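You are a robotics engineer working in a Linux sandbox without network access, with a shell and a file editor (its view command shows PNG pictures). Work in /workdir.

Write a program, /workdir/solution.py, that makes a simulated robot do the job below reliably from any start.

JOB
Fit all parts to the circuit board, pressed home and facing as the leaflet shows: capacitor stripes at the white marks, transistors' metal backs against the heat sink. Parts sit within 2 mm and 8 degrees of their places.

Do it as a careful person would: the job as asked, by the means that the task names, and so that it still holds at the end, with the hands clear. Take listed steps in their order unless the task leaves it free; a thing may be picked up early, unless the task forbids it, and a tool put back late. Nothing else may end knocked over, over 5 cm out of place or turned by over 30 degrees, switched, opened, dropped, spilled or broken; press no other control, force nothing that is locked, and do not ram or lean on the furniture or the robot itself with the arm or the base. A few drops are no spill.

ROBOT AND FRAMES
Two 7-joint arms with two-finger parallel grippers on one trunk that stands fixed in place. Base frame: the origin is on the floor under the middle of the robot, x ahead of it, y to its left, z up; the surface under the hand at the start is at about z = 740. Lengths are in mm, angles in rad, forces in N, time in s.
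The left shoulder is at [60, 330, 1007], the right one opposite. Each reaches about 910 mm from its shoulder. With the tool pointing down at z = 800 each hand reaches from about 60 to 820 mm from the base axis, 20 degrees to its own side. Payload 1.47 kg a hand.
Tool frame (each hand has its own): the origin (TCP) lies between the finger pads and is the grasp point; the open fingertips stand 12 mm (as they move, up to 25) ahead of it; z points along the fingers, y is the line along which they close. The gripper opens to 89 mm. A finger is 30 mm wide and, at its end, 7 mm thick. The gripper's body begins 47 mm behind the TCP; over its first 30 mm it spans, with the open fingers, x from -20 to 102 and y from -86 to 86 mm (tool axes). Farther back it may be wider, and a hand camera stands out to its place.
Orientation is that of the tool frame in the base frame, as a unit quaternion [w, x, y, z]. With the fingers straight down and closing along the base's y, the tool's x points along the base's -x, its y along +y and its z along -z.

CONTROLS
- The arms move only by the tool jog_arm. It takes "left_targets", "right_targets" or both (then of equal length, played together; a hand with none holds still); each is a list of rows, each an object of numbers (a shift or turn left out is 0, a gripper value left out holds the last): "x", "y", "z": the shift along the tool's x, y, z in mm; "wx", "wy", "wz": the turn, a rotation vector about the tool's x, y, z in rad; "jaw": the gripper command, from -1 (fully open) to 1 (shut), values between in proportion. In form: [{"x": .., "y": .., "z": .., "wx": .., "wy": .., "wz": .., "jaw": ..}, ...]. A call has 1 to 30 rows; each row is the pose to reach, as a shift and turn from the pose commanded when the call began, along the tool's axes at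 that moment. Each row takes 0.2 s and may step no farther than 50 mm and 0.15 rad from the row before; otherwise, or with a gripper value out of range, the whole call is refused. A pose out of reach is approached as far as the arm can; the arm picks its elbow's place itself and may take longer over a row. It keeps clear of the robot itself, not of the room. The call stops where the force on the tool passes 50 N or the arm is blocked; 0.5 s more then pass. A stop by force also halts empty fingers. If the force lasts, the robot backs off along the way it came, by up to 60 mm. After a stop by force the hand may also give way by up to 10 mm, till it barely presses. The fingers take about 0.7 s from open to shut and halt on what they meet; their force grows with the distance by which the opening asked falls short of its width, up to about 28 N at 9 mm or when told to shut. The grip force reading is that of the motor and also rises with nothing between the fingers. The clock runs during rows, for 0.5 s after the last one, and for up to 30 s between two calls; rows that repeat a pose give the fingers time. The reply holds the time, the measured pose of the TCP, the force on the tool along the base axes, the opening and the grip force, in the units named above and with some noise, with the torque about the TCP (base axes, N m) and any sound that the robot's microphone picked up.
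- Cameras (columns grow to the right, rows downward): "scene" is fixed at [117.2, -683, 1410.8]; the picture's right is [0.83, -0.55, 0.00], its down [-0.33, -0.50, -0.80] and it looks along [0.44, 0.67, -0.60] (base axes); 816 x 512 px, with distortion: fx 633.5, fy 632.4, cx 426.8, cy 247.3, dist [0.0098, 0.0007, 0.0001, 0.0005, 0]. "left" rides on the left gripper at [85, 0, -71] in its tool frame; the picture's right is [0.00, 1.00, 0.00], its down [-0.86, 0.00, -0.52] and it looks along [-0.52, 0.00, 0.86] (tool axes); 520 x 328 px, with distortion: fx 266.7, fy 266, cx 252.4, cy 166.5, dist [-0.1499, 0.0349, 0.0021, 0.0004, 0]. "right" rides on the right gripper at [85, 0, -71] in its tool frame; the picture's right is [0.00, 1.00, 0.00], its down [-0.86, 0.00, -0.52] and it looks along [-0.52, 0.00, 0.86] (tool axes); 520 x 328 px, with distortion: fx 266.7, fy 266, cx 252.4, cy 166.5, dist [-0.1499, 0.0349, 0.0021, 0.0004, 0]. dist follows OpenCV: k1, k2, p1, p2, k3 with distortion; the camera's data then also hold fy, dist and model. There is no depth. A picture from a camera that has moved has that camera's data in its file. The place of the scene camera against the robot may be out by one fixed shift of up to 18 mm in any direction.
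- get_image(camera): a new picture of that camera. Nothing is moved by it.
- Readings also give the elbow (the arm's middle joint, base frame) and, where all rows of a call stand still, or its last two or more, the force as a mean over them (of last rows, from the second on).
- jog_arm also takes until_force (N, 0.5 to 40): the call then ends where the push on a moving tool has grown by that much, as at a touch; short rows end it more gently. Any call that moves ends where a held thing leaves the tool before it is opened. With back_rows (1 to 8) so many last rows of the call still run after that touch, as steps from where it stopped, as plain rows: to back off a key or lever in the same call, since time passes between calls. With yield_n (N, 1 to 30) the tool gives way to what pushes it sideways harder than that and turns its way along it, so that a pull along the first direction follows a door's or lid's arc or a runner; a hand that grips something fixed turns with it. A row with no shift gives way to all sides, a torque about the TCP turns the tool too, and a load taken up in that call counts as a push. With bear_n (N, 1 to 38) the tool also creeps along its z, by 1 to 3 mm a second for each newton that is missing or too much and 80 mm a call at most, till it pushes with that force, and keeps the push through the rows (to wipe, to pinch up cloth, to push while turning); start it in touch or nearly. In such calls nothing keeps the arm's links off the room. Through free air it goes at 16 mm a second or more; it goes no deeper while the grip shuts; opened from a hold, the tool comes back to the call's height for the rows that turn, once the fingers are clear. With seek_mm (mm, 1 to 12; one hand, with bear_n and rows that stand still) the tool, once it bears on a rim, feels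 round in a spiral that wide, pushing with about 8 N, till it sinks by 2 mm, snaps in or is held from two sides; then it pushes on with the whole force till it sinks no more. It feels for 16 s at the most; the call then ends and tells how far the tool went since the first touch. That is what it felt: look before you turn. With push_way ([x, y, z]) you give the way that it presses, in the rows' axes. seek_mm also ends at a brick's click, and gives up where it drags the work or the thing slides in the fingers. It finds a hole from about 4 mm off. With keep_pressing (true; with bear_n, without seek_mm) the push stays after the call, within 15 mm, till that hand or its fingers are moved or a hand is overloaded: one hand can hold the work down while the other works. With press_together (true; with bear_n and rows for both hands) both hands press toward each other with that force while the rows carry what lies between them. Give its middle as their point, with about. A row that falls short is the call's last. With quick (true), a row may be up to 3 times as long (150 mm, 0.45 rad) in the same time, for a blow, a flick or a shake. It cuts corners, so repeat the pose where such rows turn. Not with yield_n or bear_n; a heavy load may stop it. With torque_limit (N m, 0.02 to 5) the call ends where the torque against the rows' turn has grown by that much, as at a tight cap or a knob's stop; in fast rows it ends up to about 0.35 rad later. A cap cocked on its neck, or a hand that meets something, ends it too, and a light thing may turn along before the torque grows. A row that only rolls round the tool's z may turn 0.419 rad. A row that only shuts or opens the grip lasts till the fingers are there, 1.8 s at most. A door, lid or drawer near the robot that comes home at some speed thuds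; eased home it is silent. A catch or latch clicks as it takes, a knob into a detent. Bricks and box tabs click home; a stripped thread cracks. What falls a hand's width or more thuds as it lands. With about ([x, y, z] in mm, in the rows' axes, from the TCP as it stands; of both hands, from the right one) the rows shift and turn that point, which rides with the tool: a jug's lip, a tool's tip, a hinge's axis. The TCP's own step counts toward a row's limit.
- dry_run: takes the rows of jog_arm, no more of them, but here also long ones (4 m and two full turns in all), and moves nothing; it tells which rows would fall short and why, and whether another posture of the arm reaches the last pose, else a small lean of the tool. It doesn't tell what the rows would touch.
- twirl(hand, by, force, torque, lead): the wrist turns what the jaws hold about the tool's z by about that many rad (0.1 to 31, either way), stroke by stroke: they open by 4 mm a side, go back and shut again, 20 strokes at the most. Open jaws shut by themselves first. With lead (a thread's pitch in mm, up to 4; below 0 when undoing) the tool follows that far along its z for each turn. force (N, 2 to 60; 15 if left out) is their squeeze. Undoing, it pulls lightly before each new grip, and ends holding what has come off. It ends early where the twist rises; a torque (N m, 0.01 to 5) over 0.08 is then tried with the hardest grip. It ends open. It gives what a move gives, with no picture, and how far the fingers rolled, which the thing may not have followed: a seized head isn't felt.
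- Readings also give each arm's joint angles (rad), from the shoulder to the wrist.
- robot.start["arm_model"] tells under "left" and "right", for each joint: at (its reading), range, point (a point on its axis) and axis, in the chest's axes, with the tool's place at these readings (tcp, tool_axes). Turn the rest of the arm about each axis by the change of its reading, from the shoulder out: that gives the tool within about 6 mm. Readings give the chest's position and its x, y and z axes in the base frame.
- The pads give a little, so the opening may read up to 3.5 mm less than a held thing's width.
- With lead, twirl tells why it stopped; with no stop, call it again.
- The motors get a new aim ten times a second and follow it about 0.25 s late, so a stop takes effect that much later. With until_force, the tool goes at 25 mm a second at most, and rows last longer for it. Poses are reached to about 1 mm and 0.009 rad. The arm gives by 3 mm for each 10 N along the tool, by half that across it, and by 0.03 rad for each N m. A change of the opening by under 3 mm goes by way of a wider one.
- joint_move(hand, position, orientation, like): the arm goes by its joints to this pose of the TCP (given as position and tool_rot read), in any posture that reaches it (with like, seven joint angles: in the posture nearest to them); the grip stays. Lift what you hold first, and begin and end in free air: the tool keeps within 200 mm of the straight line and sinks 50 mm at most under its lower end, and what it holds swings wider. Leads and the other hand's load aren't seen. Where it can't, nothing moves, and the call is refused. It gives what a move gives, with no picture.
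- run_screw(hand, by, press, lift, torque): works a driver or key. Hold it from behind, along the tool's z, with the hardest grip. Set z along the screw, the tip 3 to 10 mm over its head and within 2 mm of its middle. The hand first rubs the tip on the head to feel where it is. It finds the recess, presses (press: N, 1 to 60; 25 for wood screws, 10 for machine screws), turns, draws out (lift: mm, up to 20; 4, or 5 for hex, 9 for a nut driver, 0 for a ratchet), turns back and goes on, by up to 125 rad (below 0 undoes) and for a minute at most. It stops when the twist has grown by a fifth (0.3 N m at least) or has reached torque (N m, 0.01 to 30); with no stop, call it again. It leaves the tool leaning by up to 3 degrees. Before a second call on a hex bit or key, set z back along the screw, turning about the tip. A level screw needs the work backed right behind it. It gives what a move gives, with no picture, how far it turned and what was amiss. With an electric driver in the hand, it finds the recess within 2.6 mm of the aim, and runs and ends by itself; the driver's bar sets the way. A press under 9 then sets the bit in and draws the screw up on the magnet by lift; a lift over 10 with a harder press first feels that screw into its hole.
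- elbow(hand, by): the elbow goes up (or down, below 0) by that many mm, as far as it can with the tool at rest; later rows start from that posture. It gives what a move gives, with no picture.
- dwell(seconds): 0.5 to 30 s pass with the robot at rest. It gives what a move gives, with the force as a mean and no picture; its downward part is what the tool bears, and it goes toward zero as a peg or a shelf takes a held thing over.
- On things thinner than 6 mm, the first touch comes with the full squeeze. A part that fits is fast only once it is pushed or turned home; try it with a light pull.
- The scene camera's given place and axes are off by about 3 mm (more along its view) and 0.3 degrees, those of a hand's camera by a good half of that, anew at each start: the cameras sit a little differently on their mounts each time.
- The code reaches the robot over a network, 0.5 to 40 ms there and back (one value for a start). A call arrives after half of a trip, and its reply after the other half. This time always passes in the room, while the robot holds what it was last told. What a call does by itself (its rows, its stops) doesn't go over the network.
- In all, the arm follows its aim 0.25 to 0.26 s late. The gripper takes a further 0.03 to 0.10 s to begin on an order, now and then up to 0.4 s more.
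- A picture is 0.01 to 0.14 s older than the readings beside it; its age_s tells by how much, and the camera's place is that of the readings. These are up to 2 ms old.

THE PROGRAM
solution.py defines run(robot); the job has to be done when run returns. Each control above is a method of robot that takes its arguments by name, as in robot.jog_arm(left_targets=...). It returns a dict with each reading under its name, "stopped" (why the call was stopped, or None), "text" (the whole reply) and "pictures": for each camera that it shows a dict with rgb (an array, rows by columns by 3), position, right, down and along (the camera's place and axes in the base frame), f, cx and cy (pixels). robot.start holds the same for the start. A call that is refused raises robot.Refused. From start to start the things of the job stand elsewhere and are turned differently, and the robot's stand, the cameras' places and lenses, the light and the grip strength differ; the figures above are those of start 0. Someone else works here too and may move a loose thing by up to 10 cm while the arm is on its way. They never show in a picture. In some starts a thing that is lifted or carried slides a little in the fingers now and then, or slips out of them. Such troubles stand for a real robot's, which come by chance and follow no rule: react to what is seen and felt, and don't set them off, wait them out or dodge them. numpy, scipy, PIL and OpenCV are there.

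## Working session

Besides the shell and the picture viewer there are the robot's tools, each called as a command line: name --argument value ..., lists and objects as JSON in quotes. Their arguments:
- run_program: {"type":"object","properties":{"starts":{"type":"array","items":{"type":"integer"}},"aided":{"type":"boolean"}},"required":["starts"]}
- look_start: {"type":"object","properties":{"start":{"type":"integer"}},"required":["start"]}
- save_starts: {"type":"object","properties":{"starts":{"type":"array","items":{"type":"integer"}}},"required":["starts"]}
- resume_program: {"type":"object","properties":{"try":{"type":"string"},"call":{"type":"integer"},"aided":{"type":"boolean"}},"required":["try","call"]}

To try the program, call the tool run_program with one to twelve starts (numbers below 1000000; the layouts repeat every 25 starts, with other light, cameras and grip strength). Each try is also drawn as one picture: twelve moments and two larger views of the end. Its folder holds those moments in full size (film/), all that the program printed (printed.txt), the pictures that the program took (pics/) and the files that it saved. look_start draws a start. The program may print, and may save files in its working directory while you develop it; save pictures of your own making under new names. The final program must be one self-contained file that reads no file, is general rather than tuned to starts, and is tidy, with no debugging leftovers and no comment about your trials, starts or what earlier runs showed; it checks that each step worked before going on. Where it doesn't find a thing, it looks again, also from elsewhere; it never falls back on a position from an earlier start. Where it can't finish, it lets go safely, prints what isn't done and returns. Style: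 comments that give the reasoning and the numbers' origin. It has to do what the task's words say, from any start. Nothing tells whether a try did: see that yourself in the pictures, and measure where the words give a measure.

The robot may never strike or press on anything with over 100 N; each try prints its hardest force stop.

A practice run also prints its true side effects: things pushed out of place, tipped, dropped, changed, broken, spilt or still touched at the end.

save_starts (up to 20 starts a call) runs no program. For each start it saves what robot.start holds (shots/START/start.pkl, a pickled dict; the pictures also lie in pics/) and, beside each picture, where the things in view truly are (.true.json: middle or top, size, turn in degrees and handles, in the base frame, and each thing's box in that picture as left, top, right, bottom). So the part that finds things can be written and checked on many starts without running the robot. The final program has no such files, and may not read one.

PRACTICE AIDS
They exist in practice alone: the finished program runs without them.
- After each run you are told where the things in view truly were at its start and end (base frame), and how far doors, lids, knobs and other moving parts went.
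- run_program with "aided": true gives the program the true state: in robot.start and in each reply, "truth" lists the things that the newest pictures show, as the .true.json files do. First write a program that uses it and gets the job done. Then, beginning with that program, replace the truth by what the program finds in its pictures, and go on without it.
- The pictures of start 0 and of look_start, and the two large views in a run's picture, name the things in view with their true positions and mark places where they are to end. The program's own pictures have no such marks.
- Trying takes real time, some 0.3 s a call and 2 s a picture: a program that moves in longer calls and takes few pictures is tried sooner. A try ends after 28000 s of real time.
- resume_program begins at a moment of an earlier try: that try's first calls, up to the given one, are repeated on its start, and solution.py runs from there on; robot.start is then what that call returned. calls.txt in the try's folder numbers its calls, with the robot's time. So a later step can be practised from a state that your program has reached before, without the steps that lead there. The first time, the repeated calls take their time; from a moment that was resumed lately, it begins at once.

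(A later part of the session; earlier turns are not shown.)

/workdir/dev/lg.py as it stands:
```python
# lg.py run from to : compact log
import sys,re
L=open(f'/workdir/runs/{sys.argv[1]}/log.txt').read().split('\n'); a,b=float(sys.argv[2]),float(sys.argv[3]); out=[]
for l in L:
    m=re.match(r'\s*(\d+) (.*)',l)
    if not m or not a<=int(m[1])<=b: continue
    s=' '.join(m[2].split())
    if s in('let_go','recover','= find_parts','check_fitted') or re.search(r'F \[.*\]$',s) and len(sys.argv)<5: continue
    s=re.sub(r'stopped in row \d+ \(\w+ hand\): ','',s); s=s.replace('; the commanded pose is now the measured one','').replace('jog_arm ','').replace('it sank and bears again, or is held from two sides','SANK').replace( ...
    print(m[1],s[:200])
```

```bash
cd /workdir; for s in 36 49 61 74; do echo == $s; python3 dev/lg.py 023_start$s 0 450 all | grep "pick_up\|rock\|SETB\|DROP\|look_at" | sed 's/ fix.*//' | cut -c1-150; done
```

```text
== 36
5 look_at capacitor [54 -213 9] z[0.01 -0.02 1 ] MEM216
17 pick_up right w25.0 cost0.6 z[0 0 -1] y[0.3 -1 0 ] tip[0 0 3.3] lean0
28 rock lean 1 [-0.01 0.01 -1 ] F [-5.2, 0.7, 4.5] M [-0.46, -0.01, 0.02] w 24.7 TRUE [55 -214 6] yaw-78.0 tilt0
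32 SETBACK it could not be lifted
32 look_at capacitor [57 -214 9] z[0 0.01 1 ]
42 pick_up right w25.0 cost5.5 z[0 -0 -1] y[-0.3 -1 0 ] tip[0 -0 3.3] lean2
53 rock lean 1 [-0.01 0.01 -1 ] F [-3.1, 1.0, 4.7] M [-0.47, 0.48, -0.08] w 24.2 TRUE [55 -214 6] yaw-78.0 tilt0
55 rock lean 16 [0.03 0.27 -0.96] F [5.3, 8.5, 4.2] M [-0.22, -0.58, -0.27] w 28.8 TRUE [55 -214 6] yaw-78.0 tilt1
59 rock lean 30 [-0.03 0.49 -0.87] F [-0.8, 6.4, 22.6] M [-0.33, 0.58, 0.45] w 30.6 TRUE [55 -215 7] yaw-78.0 tilt4
62 rock lean 41 [-0.01 0.66 -0.75] F [6.0, 18.0, 25.0] M [0.17, 0.1, -0.14] w 34.0 TRUE [55 -218 8] yaw-77.0 tilt11
64 rock lean 40 [-0.01 0.65 -0.76] F [-3.5, 0.2, 5.8] M [-0.33, -0.13, 0.18] w 31.7 TRUE [55 -219 8] yaw-78.0 tilt13
68 SETBACK it could not be lifted
68 look_at capacitor [55 -224 20] z[0.01 -0.66 0.75]
81 pick_up right w25.0 cost8.5 z[0 0 -1] y[0.3 -1 0 ] tip[0 0 3.3] lean2
91 rock lean 1 [0.02 -0.01 -1 ] F [-6.3, 4.9, -0.2] M [0.55, 0.47, -0.15] w 24.9 TRUE [55 -215 6] yaw-77.0 tilt0
94 rock lean 11 [-0.1 0.17 -0.98] F [-12.0, 3.5, 6.9] M [-0.41, -0.33, 0.18] w 27.9 TRUE [55 -216 6] yaw-78.0 tilt3
97 rock lean 28 [-0.22 0.42 -0.88] F [-15.2, 1.1, 8.2] M [-0.26, 0.01, 0.07] w 27.1 TRUE [58 -220 9] yaw-80.0 tilt21
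99 rock lean 39 [-0.27 0.56 -0.78] F [-1.5, 0.0, 4.3] M [0.05, 0.1, 0.0] w 24.9 TRUE [67 -226 11] yaw-89.0 tilt39
101 rock lean 39 [-0.28 0.57 -0.77] F [-0.1, -0.5, -0.3] M [0.0, -0.01, 0.01] w 24.9 TRUE [67 -225 40] yaw-89.0 tilt39
== 49
4 look_at capacitor [59 -166 11] z[-0.01 0.01 1 ] MEM216
16 pick_up left w25.0 cost0.6 z[0 0 -1] y[0.9 -0.5 0 ] tip[0 0 3.3] lean2
31 rock lean 2 [0.02 0.03 -1 ] F [0.7, -0.5, 0.0] M [-0.02, 0.01, 0.02] w 24.9 TRUE [59 -166 7] yaw90.0 tilt0
35 SETBACK it could not be lifted
35 look_at capacitor [58 -165 10] z[-0.02 -0.03 1 ]
46 pick_up left w25.0 cost4.4 z[0 -0 -1] y[0 -1 0] tip[0 -0 3.3] lean3
60 rock lean 3 [0.01 0.04 -1 ] F [0.2, -0.3, 1.2] M [-0.1, 0.04, -0.05] w 24.8 TRUE [59 -166 7] yaw90.0 tilt2
63 rock lean 11 [0.01 -0.19 -0.98] F [3.9, -8.4, -2.1] M [0.45, -0.07, 0.01] w 26.0 TRUE [59 -164 7] yaw90.0 tilt8
66 rock lean 27 [0.01 -0.45 -0.89] F [3.2, -10.9, -4.4] M [0.36, -0.01, 0.03] w 29.8 TRUE [59 -162 8] yaw90.0 tilt13
68 rock lean 38 [0.01 -0.61 -0.79] F [-4.6, -2.8, 4.7] M [0.11, 0.0, -0.05] w 28.3 TRUE [59 -158 9] yaw90.0 tilt25
70 rock lean 37 [0 -0.6 -0.8] F [-0.4, 1.4, 0.8] M [0.11, 0.0, -0.03] w 25.9 TRUE [59 -156 9] yaw91.0 tilt32
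74 SETBACK it could not be lifted
74 look_at capacitor [57 -148 21] z[-0.01 0.6 0.8 ]
85 pick_up right w25.0 cost8.4 z[0 -0 -1] y[0 1 0] tip[0 -0 3.3] lean33
96 rock lean 33 [0 -0.54 -0.84] F [-0.2, 1.1, 0.0] M [0.06, 0.03, -0.02] w 24.7 TRUE [59 -156 9] yaw90.0 tilt32
98 rock lean 18 [-0.01 -0.31 -0.95] F [-0.3, 1.0, -11.4] M [0.1, -0.01, -0.01] w 24.7 TRUE [59 -160 10] yaw90.0 tilt18
102 rock lean 4 [-0.01 -0.08 -1 ] F [0.0, 1.2, -1.0] M [-0.01, -0.05, 0.02] w 25.1 TRUE [61 -163 17] yaw92.0 tilt5
104 rock lean 7 [-0.03 0.13 -0.99] F [0.2, -0.3, -0.2] M [0.02, 0.04, -0.02] w 24.8 TRUE [58 -167 13] yaw91.0 tilt7
106 rock lean 7 [-0.03 0.13 -0.99] F [0.0, 0.1, -0.2] M [-0.01, 0.03, 0.0] w 24.8 TRUE [59 -168 43] yaw91.0 tilt7
126 #84 joint_move DROP [array([44., -2., 10])] [88.8, 0.0] stopped (right hand): the held thing left the tool; the comm
126 SETBACK it slipped out of the fingers
141 look_at capacitor [-16 -163 6] z[-0.91 -0.42 -0 ]
156 pick_up left w25.0 cost5.0 z[-0.7 -0.7 -0 ] y[-0.7 0.7 0 ] tip[-3.5 -3.5 -0.5] lean2
170 rock lean 3 [0.01 -0.05 -1 ] F [-0.2, 0.1, 0.4] M [0.0, 0.01, -0.02] w 24.8 TRUE [-13 -161 36] yaw-65.0 tilt90
213 #137 joint_move DROP [array([39., -195., 3])] [88.1, 0.0] stopped (right hand): the held thing left the tool; the comm
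213 SETBACK it slipped out of the fingers
227 look_at capacitor [70 -202 6] z[0.79 -0.61 0.01]
235 pick_up left w25.0 cost5.0 z[1 -0 0] y[-0 -1 0] tip[5 -0 -0.5] lean4
249 rock lean 4 [0.05 0.05 -1 ] F [-0.2, 0.4, 0.4] M [-0.01, 0.05, 0.01] w 24.8 TRUE [67 -200 36] yaw-128.0 tilt90
== 61
71 look_at capacitor [55 -214 9] z[-0.01 -0.02 1 ] MEM289
101 pick_up right w25.0 cost0.7 z[0 -0 -1] y[0.9 0.5 -0 ] tip[0 -0 3.3] lean2
115 rock lean 2 [0.03 -0.02 -1 ] F [0.8, 1.0, 1.3] M [0.06, 0.22, 0.13] w 24.3 TRUE [55 -214 6] yaw-78.0 tilt0
119 SETBACK it could not be lifted
119 look_at capacitor [55 -214 10] z[-0.04 0.03 1 ]
127 pick_up right w25.0 cost4.5 z[0 -0 -1] y[0 -1 0] tip[0 -0 3.3] lean2
137 rock lean 1 [0.02 0 -1 ] F [-0.3, -2.6, 3.1] M [-0.26, 0.11, -0.14] w 24.8 TRUE [54 -214 6] yaw-78.0 tilt0
139 rock lean 13 [0.01 0.23 -0.97] F [2.4, 4.4, 1.4] M [-0.28, -0.17, -0.24] w 29.0 TRUE [54 -214 6] yaw-78.0 tilt0
143 rock lean 29 [-0.04 0.49 -0.87] F [-5.3, 3.4, 21.2] M [-0.38, 0.42, 0.31] w 31.8 TRUE [54 -215 6] yaw-78.0 tilt1
146 rock lean 41 [-0.05 0.66 -0.75] F [3.1, 19.3, 23.5] M [0.49, -0.13, -0.5] w 34.1 TRUE [54 -216 7] yaw-78.0 tilt4
147 #101 DROP [array([61., -229., 3])] [89.0, 11.6] the force on the tool changed
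147 SETBACK it slipped out of the fingers
161 look_at capacitor [54 -215 9] z[-0 -0 1]
168 pick_up right w25.0 cost4.4 z[0 -0 -1] y[0 -1 0] tip[0 -0 3.3] lean1
179 rock lean 0 [0 -0.01 -1 ] F [-3.7, -1.9, 3.0] M [-0.18, 0.12, -0.1] w 24.7 TRUE [54 -215 6] yaw-78.0 tilt0
181 rock lean 14 [0.02 0.24 -0.97] F [1.7, 6.8, 3.2] M [-0.34, -0.25, -0.29] w 29.2 TRUE [54 -215 6] yaw-78.0 tilt1
184 rock lean 29 [-0.04 0.48 -0.88] F [5.4, 15.7, 10.7] M [0.24, -0.39, -0.64] w 32.3 TRUE [54 -216 6] yaw-78.0 tilt3
188 rock lean 41 [-0.06 0.65 -0.76] F [-5.3, 10.5, 30.4] M [0.1, -0.19, 0.23] w 35.0 TRUE [54 -218 7] yaw-78.0 tilt7
189 rock lean 40 [-0.05 0.64 -0.76] F [-2.2, 1.2, 7.7] M [0.06, -0.22, -0.66] w 32.5 TRUE [54 -218 7] yaw-78.0 tilt7
193 SETBACK it could not be lifted
193 look_at capacitor [58 -224 23] z[0.05 -0.65 0.76]
204 pick_up right w25.0 cost7.4 z[0 -0 -1] y[0 -1 0] tip[0 -0 3.3] lean1
215 rock lean 1 [0.01 -0.01 -1 ] F [-0.5, 0.6, 0.9] M [0.24, 0.32, 0.0] w 25.1 TRUE [54 -216 6] yaw-78.0 tilt0
218 rock lean 13 [-0.01 0.23 -0.97] F [1.1, 9.0, 0.9] M [-0.03, -0.61, -0.31] w 29.0 TRUE [54 -216 6] yaw-78.0 tilt1
221 rock lean 29 [-0.11 0.46 -0.88] F [-7.4, 6.7, 20.5] M [-0.34, 0.3, 0.5] w 31.6 TRUE [54 -217 7] yaw-78.0 tilt4
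224 rock lean 40 [-0.14 0.63 -0.76] F [-6.1, 13.6, 24.5] M [0.3, -0.09, 0.12] w 33.3 TRUE [54 -219 7] yaw-78.0 tilt8
225 rock lean 40 [-0.14 0.63 -0.77] F [-6.1, -5.2, 10.4] M [-0.44, 0.14, 0.5] w 31.9 TRUE [54 -219 7] yaw-78.0 tilt8
230 SETBACK it could not be lifted
230 look_at capacitor [56 -225 23] z[0.14 -0.63 0.77]
242 pick_up right w25.0 cost8.4 z[0 -0 -1] y[-0.5 -0.9 0 ] tip[0 -0 3.3] lean2
254 rock lean 1 [-0.01 0.02 -1 ] F [-0.5, 1.4, 5.5] M [-0.37, 0.23, -0.19] w 24.6 TRUE [54 -217 6] yaw-78.0 tilt0
256 rock lean 15 [0.05 0.26 -0.96] F [9.1, 3.6, 0.4] M [-0.39, 0.25, -0.25] w 27.9 TRUE [54 -219 7] yaw-78.0 tilt6
259 rock lean 30 [0.11 0.49 -0.86] F [6.6, 4.3, 8.1] M [-0.1, 0.1, -0.11] w 28.5 TRUE [53 -223 9] yaw-78.0 tilt20
262 rock lean 42 [0.15 0.65 -0.75] F [-0.2, -2.3, 15.3] M [0.13, -0.04, 0.03] w 25.0 TRUE [51 -228 11] yaw-77.0 tilt41
264 rock lean 41 [0.14 0.64 -0.75] F [0.3, -0.2, -0.3] M [0.04, -0.02, -0.02] w 25.0 TRUE [47 -227 31] yaw-78.0 tilt40
== 74
76 look_at capacitor [59 -165 11] z[-0.02 -0.01 1 ] MEM292
102 pick_up left w25.0 cost0.6 z[0 -0 -1] y[-1 -0 0] tip[0 -0 3.3] lean0
116 rock lean 0 [0.01 -0 -1 ] F [-3.8, 0.2, 1.5] M [0.01, 0.09, -0.02] w 24.7 TRUE [59 -166 7] yaw90.0 tilt0
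120 SETBACK it could not be lifted
120 look_at capacitor [61 -165 11] z[-0 -0 1]
130 pick_up left w25.0 cost4.4 z[0 -0 -1] y[0 -1 0] tip[0 -0 3.3] lean2
146 rock lean 2 [0.01 0.03 -1 ] F [-0.6, -1.2, -0.6] M [-0.03, -0.01, 0.0] w 24.8 TRUE [59 -166 7] yaw90.0 tilt1
148 rock lean 11 [0.01 -0.2 -0.98] F [3.4, -7.9, -3.4] M [0.53, -0.07, -0.05] w 26.2 TRUE [59 -164 7] yaw90.0 tilt8
151 rock lean 27 [0.01 -0.45 -0.89] F [6.5, -14.2, -10.3] M [0.66, -0.11, 0.04] w 29.4 TRUE [59 -161 8] yaw90.0 tilt16
154 rock lean 39 [0 -0.63 -0.77] F [2.4, -5.7, -10.3] M [-0.02, -0.06, 0.06] w 25.0 TRUE [59 -154 9] yaw89.0 tilt39
155 rock lean 39 [-0 -0.63 -0.78] F [-4.4, 5.3, 1.6] M [0.09, 0.14, -0.08] w 25.0 TRUE [57 -152 9] yaw89.0 tilt39
160 SETBACK it could not be lifted
160 look_at capacitor [57 -146 16] z[-0 0.63 0.78]
160 SETBACK no free way for the arm
160 look_at capacitor [57 -146 16] z[-0 0.63 0.78]
175 pick_up right w25.0 cost1.5 z[0.1 -0.2 -1 ] y[-0.9 -0.5 0 ] tip[0.8 -1.4 10 ] lean28
187 rock lean 28 [-0.1 -0.45 -0.89] F [1.1, 0.0, 0.1] M [-0.02, -0.04, 0.02] w 24.8 TRUE [58 -152 9] yaw89.0 tilt39
191 SETBACK it could not be lifted
191 look_at capacitor [57 -151 12] z[-0.01 0.65 0.76]
201 pick_up left w25.0 cost1.6 z[-0.1 -0.2 -1 ] y[-0.9 0.5 0 ] tip[-0.8 -1.4 10 ] lean26
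215 rock lean 25 [0.14 -0.41 -0.9 ] F [-1.0, -0.6, 0.1] M [0.01, -0.02, 0.05] w 24.9 TRUE [58 -152 9] yaw90.0 tilt38
219 SETBACK it could not be lifted
233 look_at capacitor [57 -150 12] z[0.02 0.61 0.79]
240 pick_up left w25.0 cost1.3 z[-0.1 -0.2 -1 ] y[1 -0.3 -0 ] tip[-0.4 -1.6 10 ] lean22
252 rock lean 22 [0.05 -0.38 -0.93] F [2.9, -1.5, 0.8] M [-0.01, -0.06, 0.05] w 24.8 TRUE [58 -152 9] yaw90.0 tilt39
256 SETBACK it could not be lifted
256 look_at capacitor [56 -149 12] z[0 0.6 0.8]
265 pick_up left w25.0 cost1.4 z[0.1 -0.2 -1 ] y[-1 -0.3 0 ] tip[0.4 -1.6 10 ] lean24
278 rock lean 24 [-0.09 -0.39 -0.92] F [-0.7, -0.2, 0.2] M [-0.01, 0.0, -0.04] w 24.7 TRUE [58 -152 9] yaw92.0 tilt38
282 SETBACK it could not be lifted
282 look_at capacitor [58 -151 12] z[0.01 0.61 0.79]
295 pick_up right w25.0 cost1.6 z[0.2 -0.2 -1 ] y[-0.7 -0.7 0 ] tip[1.1 -1.1 10 ] lean28
308 rock lean 29 [-0.18 -0.44 -0.88] F [-0.7, 0.7, 0.6] M [0.02, 0.04, -0.03] w 24.9 TRUE [58 -152 9] yaw90.0 tilt38
312 SETBACK it could not be lifted
312 look_at capacitor [57 -150 12] z[0 0.61 0.79]
323 pick_up right w25.0 cost8.9 z[0 -0 -1] y[0 1 0] tip[-0 0 19] lean36
332 rock lean 36 [0.03 -0.59 -0.8 ] F [-1.2, 1.1, 0.5] M [0.05, -0.02, -0.05] w 24.9 TRUE [57 -153 9] yaw91.0 tilt35
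336 rock lean 22 [0.05 -0.38 -0.92] F [2.5, -2.2, -5.8] M [-0.02, -0.05, 0.04] w 24.9 TRUE [58 -157 10] yaw90.0 tilt21
339 rock lean 9 [0.06 -0.14 -0.99] F [2.6, -1.0, -19.9] M [-0.1, -0.09, 0.06] w 25.2 TRUE [56 -161 11] yaw90.0 tilt11
343 rock lean 6 [0.08 0.07 -0.99] F [0.3, -1.0, 0.2] M [0.01, 0.01, 0.03] w 25.2 TRUE [59 -162 27] yaw90.0 tilt5
345 rock lean 6 [0.08 0.07 -0.99] F [0.1, -0.3, 0.2] M [0.02, -0.03, 0.02] w 25.2 TRUE [59 -162 57] yaw90.0 tilt5
```

```bash
cd /workdir; python3 dev/pr.py 023 relay yello orang logic | sed 's/b\([0-9]*\)([0-9]s /b\1(/g'| cut -c1-200
```

```text
== 023_start27
44 relay1 l0: F@18.9 b10(1,0,9)@18.8[27.t0] seek12(12s 0,-1,0)@13.6sank[22.t2] b11(-1,1,12)@13.6[22.t2] b18(-1,2,16)@10.2SNAP[19.t2] True [ 1.4 0.8 -0.3] 2.0deg
144 yello1 r27: F@16.5 b10(-1,-1,10)@13.9[21.t1] b11(-1,0,10)@13.6[21.t1] b18(-1,-1,17)@9.SNAP[16.t0] True [ 0.2 -0.2 -1.5] 1.9deg
299 orang1 r1: F@18. b10(0,0,9)@15.4[21.t2] b11(-2,-1,10)@15.1[21.t2] b18(-1,-1,16)@10.6SNAP[16.t2] True [-0.8 0.1 0.1] 0.5deg
388 logic1 l0: F@14.7 b10(0,0,9)@12.3[21.t1] seek12(5s 1,0,1)@9.4SNAPsank[18.t2] True [0.2 0.9 0.9] 1.5deg
== 023_start3
42 relay1 r1: F@20.1 b10(-1,-1,9)@20.2[27.t0] seek12(17s 2,-7,6)@14.6[22.t1] b11(-1,-2,10)@14.5[22.t0] b18(0,-2,17)@10.8SNAP[18.t0] True [-0.5 0.7 0.3] 0.4deg
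175 yello1 l15: F@21.4 b10(-3,0,10)@19.4[21.t2] seek12(11s 0,0,1)@13.5SNAPsank[17.t10] True [-4.3 0.1 3 ] 1.8deg
311 orang1 l0: F@16.8 b10(0,0,11)@14.8[21.t2] seek12(17s 0,0,11)@10.1[18.t6] b11(0,1,10)@9.5[18.t5] b18(1,1,18)@8.SNAP[17.t3] True [ 0.3 -1.7 -2.5] 0.4deg
410 logic1 l1: F@15.1 b10(-2,2,10)@13.[21.t1] seek12(5s 0,-2,0)@9.4SNAPsank[18.t1] True [ 1.1 -0.2 0.9] 1.6deg
== 023_start31
48 relay1 l1: F@19.4 seek12(18s -1,2,11)@15.3[23.t1] b11(1,0,10)@15.1[23.t1] b18(-1,2,18)@10.4SNAP[18.t1] True [ 0.7 1.1 -0.1] 0.3deg
230 yello1 l1: F@20.1 seek12(17s 2,1,7)@13.9[19.t2] b11(1,1,10)@13.1[18.t2] b18(0,1,18)@10.8SNAP[16.t1] True [ 0.1 -0.3 0.3] 0.6deg
372 orang1 l1: F@19. seek12(17s 2,2,10)@13.4[18.t2] b11(1,1,10)@12.8SNAP[17.t2] True [0.2 0.2 2.3] 0.7deg
472 logic1 l0: F@14.3 seek12(4s 0,-1,1)@9.4sank[18.t3] b11(-2,2,13)@9.4[18.t4] b18(-1,-1,17)@9.4[18.t4] b25(0,1,24)@9.4[18.t4] b32(1,0,29)@8.7[18.t4] F@8.9 F@9. True [ 0.7 -0.4 0.5] 5.0deg
== 023_start34
63 relay1 r15: F@19.5 seek12(14s 0,0,2)@11.4SNAPsank[19.t2] True [1.4 0.4 0.9] 0.6deg
195 yello1 r1: F@18. seek12(18s 3,1,8)@12.9[19.t1] b11(1,0,11)@11.8[18.t1] b18(-1,1,17)@10.5SNAP[16.t1] True [1 0.4 0 ] 2.0deg
329 orang1 l0: F@19.4 seek12(17s -5,2,9)@18.1[24.t3] seek12(17s -1,8,10)@16.4[25.t5] b11(0,2,11)@16.[24.t6] b18(0,1,16)@15.9[24.t6] b25(0,1,27)@15.7[24.t6] b32(-1,1,32)@15.7[24.t6] F@16.2 False [ 3.3 
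401 orang1 l3: F@18.9 seek12(17s -1,2,8)@14.7[19.t1] b11(1,-1,10)@13.8[18.t2] b18(0,0,16)@11.9SNAP[16.t1] True [ 0.2 -0.8 1.4] 0.7deg
506 logic1 l1: F@15.8 seek12(7s 0,-1,0)@9.SNAPsank[18.t2] True [-0.5 -0.7 0.5] 2.0deg
== 023_start36
== 023_start48
42 relay1 r2: F@19.2 seek12(16s 1,0,0)@11.5SNAPsank[19.t2] True [ 1 -0.3 1 ] 0.9deg
202 yello1 r5: F@18.4 seek12(18s 0,1,8)@13.4[19.t1] b11(0,-1,10)@11.3SNAP[17.t1] True [ 0.9 -0.4 0.8] 0.5deg
328 orang1 l1: F@18.9 seek12(17s -4,1,8)@14.2[19.t1] b11(0,0,10)@13.3[18.t1] b18(-2,1,19)@11.4SNAP[16.t1] True [-0.3 -1 0.9] 0.9deg
431 logic1 l0: F@17.1 seek12(8s 0,-1,-1)@10.SNAPsank[18.t1] True [-0.5 0.4 1.5] 1.9deg
== 023_start49
== 023_start5
46 relay1 l2: F@16.9 b10(0,0,9)@15.3[23.t1] seek12(7s 0,0,0)@14.sank[22.t2] b11(-1,0,11)@13.9[22.t2] b18(-2,2,18)@10.7SNAP[19.t2] True [-0.2 0.8 0.2] 1.1deg
182 yello1 l1: F@19.6 b10(-1,2,10)@19.4[25.t1] seek12(17s 0,0,0)@9.8SNAPsank[17.t4] True [-2.1 1.2 -0.7] 0.7deg
309 orang1 l1: F@20.6 b10(-1,1,11)@16.3[21.t2] b11(-1,0,10)@16.[21.t2] b18(-1,0,16)@11.6SNAP[16.t2] True [0.2 0.7 1.1] 0.5deg
394 logic1 l0: False [ 0.8 0.5 51.3] 0.3deg
424 logic1 l7: False [ 0.5 1.3 52 ] 0.6deg
455 logic1 l13: F@15. b10(0,1,7)@11.9[21.t3] b11(-1,3,9)@8.7[19.t6] b18(-2,1,17)@8.5[19.t6] b25(-2,0,23)@8.3[19.t6] b32(-2,1,31)@1.2[19.t6] F@1.5 F@1.6 True [-0.4 1.3 -6.9] 3.7deg
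== 023_start61
== 023_start74
```

```bash
cd /workdir; ls; ls src dev; wc -l src/*.py; cat src/m8*.py
```

```text
dev
pics
runs
shots
solution.py
src
start0
tr.py
truth.txt
v
dev:
__pycache__
ba0.py
ba1.py
ba2.py
base0.py
build.py
cam0.py
crops.py
drops.py
ds.py
ed.py
exp.py
extra_016_start1.pkl
extra_016_start14.pkl
extra_016_start17.pkl
extra_016_start18.pkl
extra_016_start22.pkl
extra_016_start8.pkl
fin.py
fits.pkl
gt.pkl
gt.py
gt2.py
ins.py
kin0.py
learn.py
learn2.py
lg.py
lib.py
mont.py
moved.py
pnp0.py
pr.py
res.py
rp.py
sn.py
sock.py
st.py
t1.py
t10.py
t11.py
t2.py
t3.py
t4.py
t5.py
t6.py
t7.py
t8.py
t9.py
t_al.py
t_al2.py
t_al3.py
t_bd.py
t_conf.py
t_dbg.py
t_ev.py
t_fg.py
t_fit.py
t_mock.py
t_np.py
t_np2.py
t_one.py
t_plan.py
t_re.py
t_ref.py
t_sh.py
t_sh2.py
t_srch.py
t_sur.py
t_sur2.py
t_sur3.py
t_sur4.py
t_sur5.py
tex.py
x_collect.py
x_dev.py
x_e1.py
x_e2.py
x_e3.py
x_exp.py
x_mot.py
x_mot2.py
x_room.py

src:
m0_geometry.py
m1_bench.py
m2_parts.py
m3_picture.py
m4_fit.py
m5_arm.py
m6_cell.py
m7_plan.py
m8_job.py
   169 src/m0_geometry.py
    63 src/m1_bench.py
   244 src/m2_parts.py
   202 src/m3_picture.py
   416 src/m4_fit.py
   332 src/m5_arm.py
   219 src/m6_cell.py
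   259 src/m7_plan.py
   422 src/m8_job.py
  2326 total


# ---------------------------------------------------------------- handling a part

TOUCH = 8.0  # N: a move that should meet nothing ends at this push
PUSHES = (11, 18, 25, 32)  # N: parts snap home at 10 to 25; a push that starts far from its force overshoots


def widest_spare(T, width, boxes, choices):
    """The widest of these openings (a side) that leaves the hand at T a gap of 1 mm; else the last."""
    room = [gaps(hands(T[None], np.array([width]), spare), boxes, 1)[0] for spare in choices]
    return next((spare for spare, gap in zip(choices, room) if gap >= 1), choices[-1])


def still_there(arm, part, boxes):
    """Whether the hand that is about to take a part sees it where it was; someone may have moved it."""
    view = View(arm.photograph(), part.middle, part.kind.radius + 10, boxes)
    fit = Fit(part.kind, part.pose, [view])
    return fit.colour > -0.8 or fit.outline > 0.35


def close_on(arm, T, width):
    """Takes the open fingers along their length to T and shuts them on something so wide."""
    opened = arm.width
    try:
        for goal, step in ((T @ shift(-22 * Z), 12), (T, 5)):
            if arm.slide(goal, step, until_force=TOUCH) and norm((arm.tool - T)[:3, 3]) > 2.5:
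                raise Setback("the fingers met something on their way")
        arm.set_width(0)
        if not max(0.6, width - 7) < arm.width < width + 4:
            raise Setback("the fingers did not close on it as they should")
    except Setback:
        let_go(arm, (opened - arm.width) / 2)
        raise


def let_go(arm, spare):
    """Opens the fingers by spare a side and draws them back along their length."""
    arm.set_width(arm.width + GIVE + 2 * spare)
    if arm.held:
        arm.held.pose, arm.held = arm.tool @ arm.grip, None
    arm.slide(arm.tool @ shift(-60 * Z), 12, until_force=2 * TOUCH)


def pull_free(arm):
    """Lifts the part just taken straight up. The pull is light, as the fixture weighs only about 11 N.

    Pins may jam in the foam. Rocking the part over its rim by 40 degrees, along their row, levers them out.
    The fingers can only rock it the way they close, so that may take another grasp.
    """
    cell, part, T, P = arm.cell, arm.held, arm.tool, arm.tool @ arm.grip
    if not arm.nudge(30 * Z, step=5, until_force=TOUCH):
        return
    if cell.jammed(part):
        sides = unit(T[:3, 1] * (1, 1, 0)) * [[1], [-1]]
        rims = shift(P[:3, 3] + (arm.width / 2 + 2) * sides)
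        rocked = rims @ pose(turn(np.array([0.25, 0.5, 0.7])[:, None, None] * np.cross(Z, sides))) @ inv(rims) @ T
        room = gaps(placed(rocked[-1], hand_boxes(arm.width)), cell.things()[5:])
        for goal in rocked[:, np.argmax(room - 100 * np.isinf(arm.solve(rocked[-1])[1]))]:
            if gaps(placed(goal[None], hand_boxes(arm.width)), cell.things()[5:])[0] > -4:
                arm.slide(goal, 1)
        if not arm.nudge(30 * Z, step=5, until_force=TOUCH):
            return
    elif P[2, 2] > 0.8 and support(P[:3, 3]) == FOAM_TOP:
        cell.jams.append(part.middle)
    let_go(arm, PICK_SPARE)
    raise Setback("it could not be lifted")


def pick_up(arm, part, grasp):
    cell, others = arm.cell, arm.cell.things(but=part)
    arm.other.park()
    T = part.pose @ grasp.pose
    arm.set_width(grasp.width + 2 * widest_spare(T, grasp.width, others, (7, 5, 3.5, PICK_SPARE)))
    arm.travel(hovering(arm, T))
    if not still_there(arm, part, others):
        raise Setback("it was moved")
    part.failed_grasps.append(grasp.pose)  # this matters only if it has to be picked up again
    close_on(arm, T, grasp.width)
    arm.held, arm.grip, arm.held_width = part, inv(arm.tool) @ part.pose, arm.width
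    pull_free(arm)
    if arm.slide(shift(25 * Z) @ hovering(arm, T), 20):
        raise Setback("it could not be lifted")


def showing_poses(holder):
    """How to show the held part to the other hand's camera: a tool pose, two further rolls, that hand's pose.

    The fingers point down and toward the camera, which looks a little into their tips, with the bench behind.
    """
    viewer, cell, kind = holder.other, holder.cell, holder.held.kind
    middle, obstacles = apply(holder.grip, kind.middle), cell.obstacles()
    places, place_costs = stations(holder, 120)
    axes = compass(rad(RANDOM.uniform(-40, 40, 120) - 90 * holder.sign), -rad(RANDOM.uniform(25, 55, 120)))
    T = pose(facing(axes, Z), places - axes * middle[2])
    q, cost = holder.solve(T)
    # All that the hand and its load sweep as the wrist rolls.
    swept = placed(pose(turn(rad(np.arange(0, 360, 30))[:, None] * Z)), holder.load()).reshape(-1, 4, 4)
    cost += place_costs + np.where(gaps(holder.body(q, T, swept), obstacles) > 22, 0, np.inf)
    R = downward_turns((20, 35, 50, 65), 30)
    views = R @ CAMERA_VIEW
    for i in np.argsort(cost)[:min(30, np.isfinite(cost).sum())]:
        slant = np.arccos(views @ axes[i])
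        j = np.flatnonzero(abs(slant - rad(105)) < rad(20))
        V = pose(R[j], places[i] - (135 + kind.radius + norm(middle[:2])) * views[j] - R[j] @ CAMERA)
        p, more = viewer.solve(V)
        room = gaps(viewer.body(p, V, hand_boxes(OPEN)), np.concatenate([obstacles, holder.body(q[i:i + 1], T[i:i + 1], swept)[0]]))
        plain = np.isin(cast(places[i], views[j], cell.things())[1], (FOAM, MAT))  # thin pins need a plain background
        more += 3 * abs(slant[j] - rad(105)) + 3 * views[j, 2] - plain + np.where(room > 18, 0, np.inf)
        if np.isfinite(more).any():
            V = V[more.argmin()]
            # The fingers hide the tool's y sides; its own camera sees the x side.
            toward = pose(facing(axes[i], apply(V, CAMERA) - places[i]), T[i, :3, 3])
            rolls = np.array([(20, 140, 215), (35, 155, 230)]) + 55 * (kind.radius > 50)  # the heat sink: broadside
            for poses in toward @ pose(turn(rad(np.r_[rolls, -rolls])[..., None] * Z)):
                joints, awkward = holder.solve(poses)
                if np.isfinite(awkward).all():
                    order = np.argsort(joints[:, 6] * (1 if holder.joints[6] < 0 else -1))
                    return poses[order[0]], joints[order[1:], 6], V
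    raise NoWay("there is no room to look at it in the fingers")


def fit_in_hand(kind, grip, lead, width, views):
    """Fits a part that is between the pads, at about grip, when they are so far apart.

    lead tells how sure the look on the bench was of the way it faces.
    """
    outer = kind.points[kind.few]

    def doubt(G):
        # Some of it is between the pads, and touches both.
        x, y, z = np.moveaxis(apply(G, outer), -1, 0)
        between = (abs(x) < PAD_HALF) & (z < tip(width))
        miss = sum(abs(np.where(between, s * y, -15).max(1) - width / 2) for s in (1, -1))
        turned = np.minimum(1, angle(inv(grip) @ G) / 2) ** 2
        # It can't have turned over between them. Here it is half hidden, and metal mirrors the dark hand.
        flipped = G[:, 1, :3] @ grip[1, :3] < -0.3
        return 0.03 * np.maximum(miss - 3, 0) + (np.clip(lead, 5, SURE) * turned + 3 * lead * flipped) / kind.areas.sum()

    def prior(G):
        # Pads that are on flat faces hold them square and in the middle.
        axis, size, bulk, _ = max(kind.holds, key=lambda h: abs(G[1, :3] @ h[0]))
        skew = cross(axis, G[1, :3])
        if norm(skew) > 0.25 or abs(size - width) > 3:
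            return np.zeros(4)
        return np.r_[150 * skew * (1, 1, not kind.round), 4 * apply(G, bulk[:3, 3])[1]]

    # It may have swung round the closing axis, or been mistaken for one of its lookalikes.
    starts = np.repeat(np.r_[[grip] * len(kind.lookalikes), grip @ kind.lookalikes], 200 // len(kind.lookalikes), 0)
    swings = pose(turn(RANDOM.normal(0, 0.35, (len(starts), 1)) * Y))
    pads = shift((tip(width) - 6) * Z)
    starts = np.r_[jiggle(kind, starts, 2, 0.08), jiggle(kind, pads @ swings @ inv(pads) @ starts, 3, 0.2)]
    return best_fit(kind, starts, views, [grip], doubt, prior)


def align(pictures, tools, width, load):
    """Corrects the place that the other hand's pictures were taken from, by the holder's dark fingers in them.

    Away from the board the two arms' readings disagree by up to 4 mm, more than a pin is thick.
    """
    match, reach = 0, 10
    for picture, T in zip(pictures, tools):
        middle = apply(T, (tip(width) - 15) * Z)
        view = View(picture, middle, 50, [])
        axes, eye = view.camera[:3, :3], view.camera[:3, 3]
        fingers, part = (cast(eye, view.rays().reshape(-1, 3) @ axes.T, placed(T, boxes))[0].reshape(view.depth.shape)
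                         for boxes in (hand_boxes(width)[:4], load))
        mask = np.float32(fingers < 1e3)
        outline = cv2.GaussianBlur(mask, (0, 0), 3) - cv2.GaussianBlur(mask, (0, 0), 1)
        outline *= 1 - cv2.dilate(mask * (part < fingers), np.ones((13, 13), np.uint8))
        match += cv2.matchTemplate(np.minimum(view.rgb.max(2), 160), outline[reach:-reach, reach:-reach], cv2.TM_CCOEFF)
    match *= np.exp(-((np.indices(match.shape) / reach - 1) ** 2).sum(0) / 2)  # small errors are likelier
    offset = axes[:, :2] @ (reach - np.array(cv2.minMaxLoc(match)[3])) * norm(middle - eye) / view.focal
    for picture in pictures:
        picture.reported = shift(picture.arm.base[:3, :3] @ offset) @ picture.reported


def show(holder):
    """Views of the held part: one from the holder's own camera, and three from the other hand's."""
    viewer, kind, things = holder.other, holder.held.kind, holder.cell.things()
    viewer.park()
    T, rolls, V = showing_poses(holder)
    holder.travel(T)
    shots = [(holder.photograph(), holder.tool)]
    viewer.set_width(OPEN)
    viewer.travel(V)
    shots.append((viewer.photograph(), holder.tool))
    for roll in rolls:
        holder.roll_to(roll)
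        shots.append((viewer.photograph(), holder.tool))
    viewer.park()
    if kind.radius < 50:  # the heat sink hides too much of the fingers, and is large enough to do without
        align(*zip(*shots[1:]), holder.width, placed(holder.grip, kind.boxes))
    return [View(picture, apply(T @ holder.grip, kind.middle), 1.3 * kind.radius + 18, things, T,
                 other_arm=picture.arm is viewer) for picture, T in shots]


def insist(action, *arguments):
    """Tries a move that picks its poses at random, till it finds a way."""
    for _ in range(3):
        with contextlib.suppress(NoWay):
            return action(*arguments)
    return action(*arguments)


def inspect(holder):
    """Measures how the part sits in the fingers."""
    views = insist(show, holder)
    part = holder.held
    fit = fit_in_hand(part.kind, holder.grip, part.lead, holder.width + GIVE, views)
    # A pose that is all but hidden has little against it, but no score. A poor likeness will do if two looks agree.
    if fit.quality > 0.5 and fit.score > 0:
        expected, holder.grip = holder.grip, fit.pose
        if fit.quality > 0.75 or difference(part.kind, fit.pose, expected) < 2.5:
            return
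    raise Setback("it can't be made out in the fingers")


def hand_over(giver, grasp, P):
    """Passes the part to the other hand, which takes it by grasp while it is at P."""
    taker, part = giver.other, giver.held
    giver.travel(P @ inv(giver.grip))
    spare = widest_spare(grasp.pose, grasp.width, placed(inv(giver.grip), hand_boxes(giver.width)), (7, 5, 4))
    taker.set_width(grasp.width + 2 * spare)
    taker.travel(P @ grasp.pose @ shift(-60 * Z))
    P = giver.tool @ giver.grip
    close_on(taker, P @ grasp.pose, grasp.width)
    giver.held, taker.held, taker.grip, taker.held_width = None, part, inv(taker.tool) @ P, taker.width
    let_go(giver, 4)
    giver.park()


def bear_down(arm, force, rows=2, **options):
    """Pushes straight down with so many N; returns what ended the push, or ""."""
    return arm.jog([{}] * rows, bear_n=force, push_way=(-arm.tool[2, :3]).tolist(), **options)["stopped"] or ""


def press_home(arm, goal):
    """Sets the pins over their holes and presses. True if the part is then fast; else it is lifted again."""
    T, kind, cell = goal @ inv(arm.grip), arm.held.kind, arm.cell

    def height():
        return (arm.tool @ arm.grip)[2, 3] - goal[2, 3]

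    # The heat sink's place is only 1.4 mm behind the transistors, which may lean: it passes their tops farther back.
    aside = 3 * X * (kind.radius > 50)
    arm.travel(shift(ABOVE * Z + aside) @ T)
    cell.snapped = False
    # Long moves end up to 1 mm off, so a short one follows.
    for above, step in (((kind.pin_length + 5) * Z + aside, 12), ((kind.pin_length + 2.5) * Z, 4)):
        arm.slide(shift(above) @ T, step, until_force=TOUCH)
    if height() < kind.pin_length + 4:
        # A light touch first: a hard push on pins that miss their holes would lever the part round in the fingers.
        arm.slide(shift(-3 * Z) @ T, 1.5, until_force=3)
        rim = min(height(), kind.pin_length)
        entered = cell.snapped or rim < kind.pin_length - 4
        if not entered and goal[2, 3] > 0:  # the sockets are tight, and feeling round inside one may wedge the blades
            socket_try(arm)
            entered = cell.snapped or rim - height() > 2.5
        if not entered:  # pins that merely catch on the board's face also sink, by about 1 mm
            felt = "it sank" in bear_down(arm, 12, seek_mm=4)
            entered = rim - height() > (1.7 if felt else 3)
        for force in PUSHES:
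            if entered and not cell.snapped:
                bear_down(arm, force, 8, yield_n=1.5)  # giving way sideways, it neither jams nor drags the fixture
    # A light pull, twice: the first stop may be no more than the push letting up.
    if cell.snapped or all(arm.nudge(8 * Z, step=1.2, until_force=4) for _ in range(2)):
        return True
    arm.nudge((ABOVE - height()) * Z, step=5, until_force=TOUCH)
    cell.follow_board([arm.photograph()])
    return False


def press_on(cell, part):
    """Presses with shut fingertips on top of a part that stands in its holes: that levels it and sends it home."""
    top, others = apply(part.pose, part.kind.height * Z), cell.things(but=part)
    # One fingertip, 7 mm thick, goes over the part's middle, so that a thin card doesn't meet the seam.
    T = (pose(downward_turns((0,), 90), top)[:, None] @ shift(np.array([3 * Y, -3 * Y]) - tip(0) * Z)).reshape(-1, 4, 4)
    low = shift(-3 * Z) @ T
    cost = abs(T[:, 0, 0]) + np.where(gaps(placed(low, hand_boxes(0)), others, 2) > 1, 0, np.inf)
    costs = np.array([cost + arm.solve(T)[1] + arm.solve(shift(ABOVE * Z) @ T)[1] + arm.parked for arm in cell.arms])
    if np.isinf(costs.min()):
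        return
    i, k = np.unravel_index(costs.argmin(), costs.shape)
    arm = cell.arms[i]
    arm.other.park()
    arm.travel(shift(ABOVE * Z) @ T[k])
    arm.set_width(0)
    if not arm.slide(shift(6 * Z) @ T[k], 12, until_force=TOUCH) and arm.slide(shift(-6 * Z) @ T[k], 1.5, until_force=3):
        for force in PUSHES:
            if force < 20 or not cell.snapped:
                bear_down(arm, force, 6, yield_n=1.5)
    arm.nudge(ABOVE * Z)


def lay_down(arm):
    """Lays the held part down at a free place within easy reach, the hand as upright as its faces allow."""
    cell, kind = arm.cell, arm.held.kind
    up = CUBE_TURNS[(CUBE_TURNS @ inv(arm.grip)[:3, 2])[:, 2].argmin()]
    R = turn(RANDOM.uniform(0, 2 * np.pi, (400, 1)) * Z) @ up
    places = RANDOM.uniform((-100, -320, 0), (70, 320, 0), (400, 3))
    P = pose(R, places - R @ kind.middle)
    corners = apply(P, kind.corners)
    floor = support(corners, RIMS).max(1)
    P[:, 2, 3] += floor - corners[..., 2].min(1)
    T = P @ inv(arm.grip)
    T[:, 2, 3] += np.maximum(0, 2 - gaps(placed(T, hand_boxes(arm.width + 12)), BENCH))
    others = np.concatenate([cell.things(but=arm.held)[len(BENCH):], BENCH[5:]])
    cost = (np.maximum(arm.solve(T)[1], arm.solve(hovering(arm, T))[1]) + (floor - support(corners).min(1)) / 2
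            - gaps(placed(T, arm.load()), others, 45) / 8 + (floor != FOAM_TOP))
    T = T[cost.argmin()]
    arm.other.park()
    arm.travel(shift(ABOVE * Z) @ T)
    arm.slide(shift(-3 * Z) @ T, 8, until_force=3)
    let_go(arm, 5)


def fit_part(plan, part):
    """Brings one part home, by as many handovers as it takes."""
    arm, grasp = plan.best_pick(part)
    pick_up(arm, part, grasp)
    misses = 0  # with each press that fails, another grasp becomes more worth a handover
    for _ in range(8):
        arm = plan.cell.holder()
        try:
            inspect(arm)
            held = grasp_list([(inv(arm.grip), arm.width + GIVE, 1.5 * misses)])
            costs = plan.fitting_costs(arm, held, least=0)[:, 0]
            passing = plan.handover(arm, held) if costs.min() > 3 else None
            if passing and passing[0].cost < costs.min():
                hand_over(arm, *passing)
                misses = 0
            elif np.isinf(costs.min()) or misses == 4:
                break
            elif press_home(arm, plan.home @ part.kind.ways[costs.argmin()]):
                let_go(arm, widest_spare(arm.tool, arm.width + GIVE, plan.hard, (4, 2.5, RELEASE_SPARE)))
                return
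            else:
                misses += 1
        except Setback:
            if not plan.cell.holder():
                raise
    raise Setback("it can't be brought home as it is held")


def check_fitted(cell, part, home):
    """Looks whether the part stands at its home, facing the right way. Only two looks that both deny it count."""
    kind, middle, others = part.kind, apply(home, part.kind.middle), cell.things(but=part)
    for _ in range(2):
        part.pose = home
        pictures = cell.close_pictures(middle, kind.radius)
        cell.follow_board(pictures)
        best = locate(kind, middle, pictures, others, seeds=[home])
        if best:
            there = Fit(kind, *refine(kind, home, best.views, (3, 2, 2)))
            elsewhere = difference(kind, best.pose, home) > 6 or norm(apply(best.pose, kind.middle) - middle) > 3
            beaten = elsewhere and best.quality > 1 and best.score > there.score + SURE / 2
            if there.quality > 0.6 and abs(apply(there.pose, kind.middle) - middle).max() < 2.5 and not beaten:
                return
            part.pose = best.pose
    raise Setback("it does not sit in its place as it should")


def recover(cell):
    """After a setback nothing stays in the fingers."""
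    arm = cell.holder()
    with contextlib.suppress(Setback):
        if arm:
            insist(lay_down, arm)
    with contextlib.suppress(Setback):
        if cell.holder():  # straight down, then
            arm.nudge(-300 * Z, until_force=3)
            let_go(arm, 5)


def fill(cell, kind, home):
    """Fits a part of this kind to its home; returns why it couldn't be done, or None."""
    plan, reason, cell.snapped = Plan(cell, kind, home), None, False
    for _ in range(12):
        part = None
        try:
            part = cell.next_part(kind)
            if not part:
                return "it was not found"
            # It may have left the fingers with its pins in the holes, and need no more than a push.
            in_holes = difference(kind, shift(np.clip(home[2, 3] - part.pose[2, 3], -kind.pin_length + 2, 0) * Z) @ part.pose, home) < 5
            if in_holes:
                press_on(cell, part)
            if not (in_holes and cell.snapped):
                fit_part(plan, part)
                if home[2, 3] > 0 or not cell.snapped:  # the sockets have play enough for a part to snap in askew
                    press_on(cell, part)
            if not cell.snapped:
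                raise Setback("it did not snap home")
            check_fitted(cell, part, home)
            part.pose = part.home = home
            return None
        except Setback as setback:
            reason = str(setback)
        recover(cell)
        if part in cell.parts:
            part.setbacks += 1
            if part.setbacks == 4:  # it may be no such part at all
                cell.give_up(part)
    return reason


def run(robot):
    cell = Cell(robot)
    try:
        cell.survey()
    except Setback as setback:
        print(f"Nothing was fitted: {setback}.")
        return
    todo = [(kind, home, None) for kind in cell.kinds for home in kind.homes]
    for _ in range(2):  # what could not be done in its turn gets another at the end
        todo = [(kind, home, reason) for kind, home, _ in todo if (reason := fill(cell, kind, home))]
    for arm in cell.arms:
        with contextlib.suppress(Setback):
            arm.park()
    for kind, home, reason in todo:
        print(f"Not fitted: the {kind.name} at {home[:2, 3]} mm from the board's middle; {reason}.")
```

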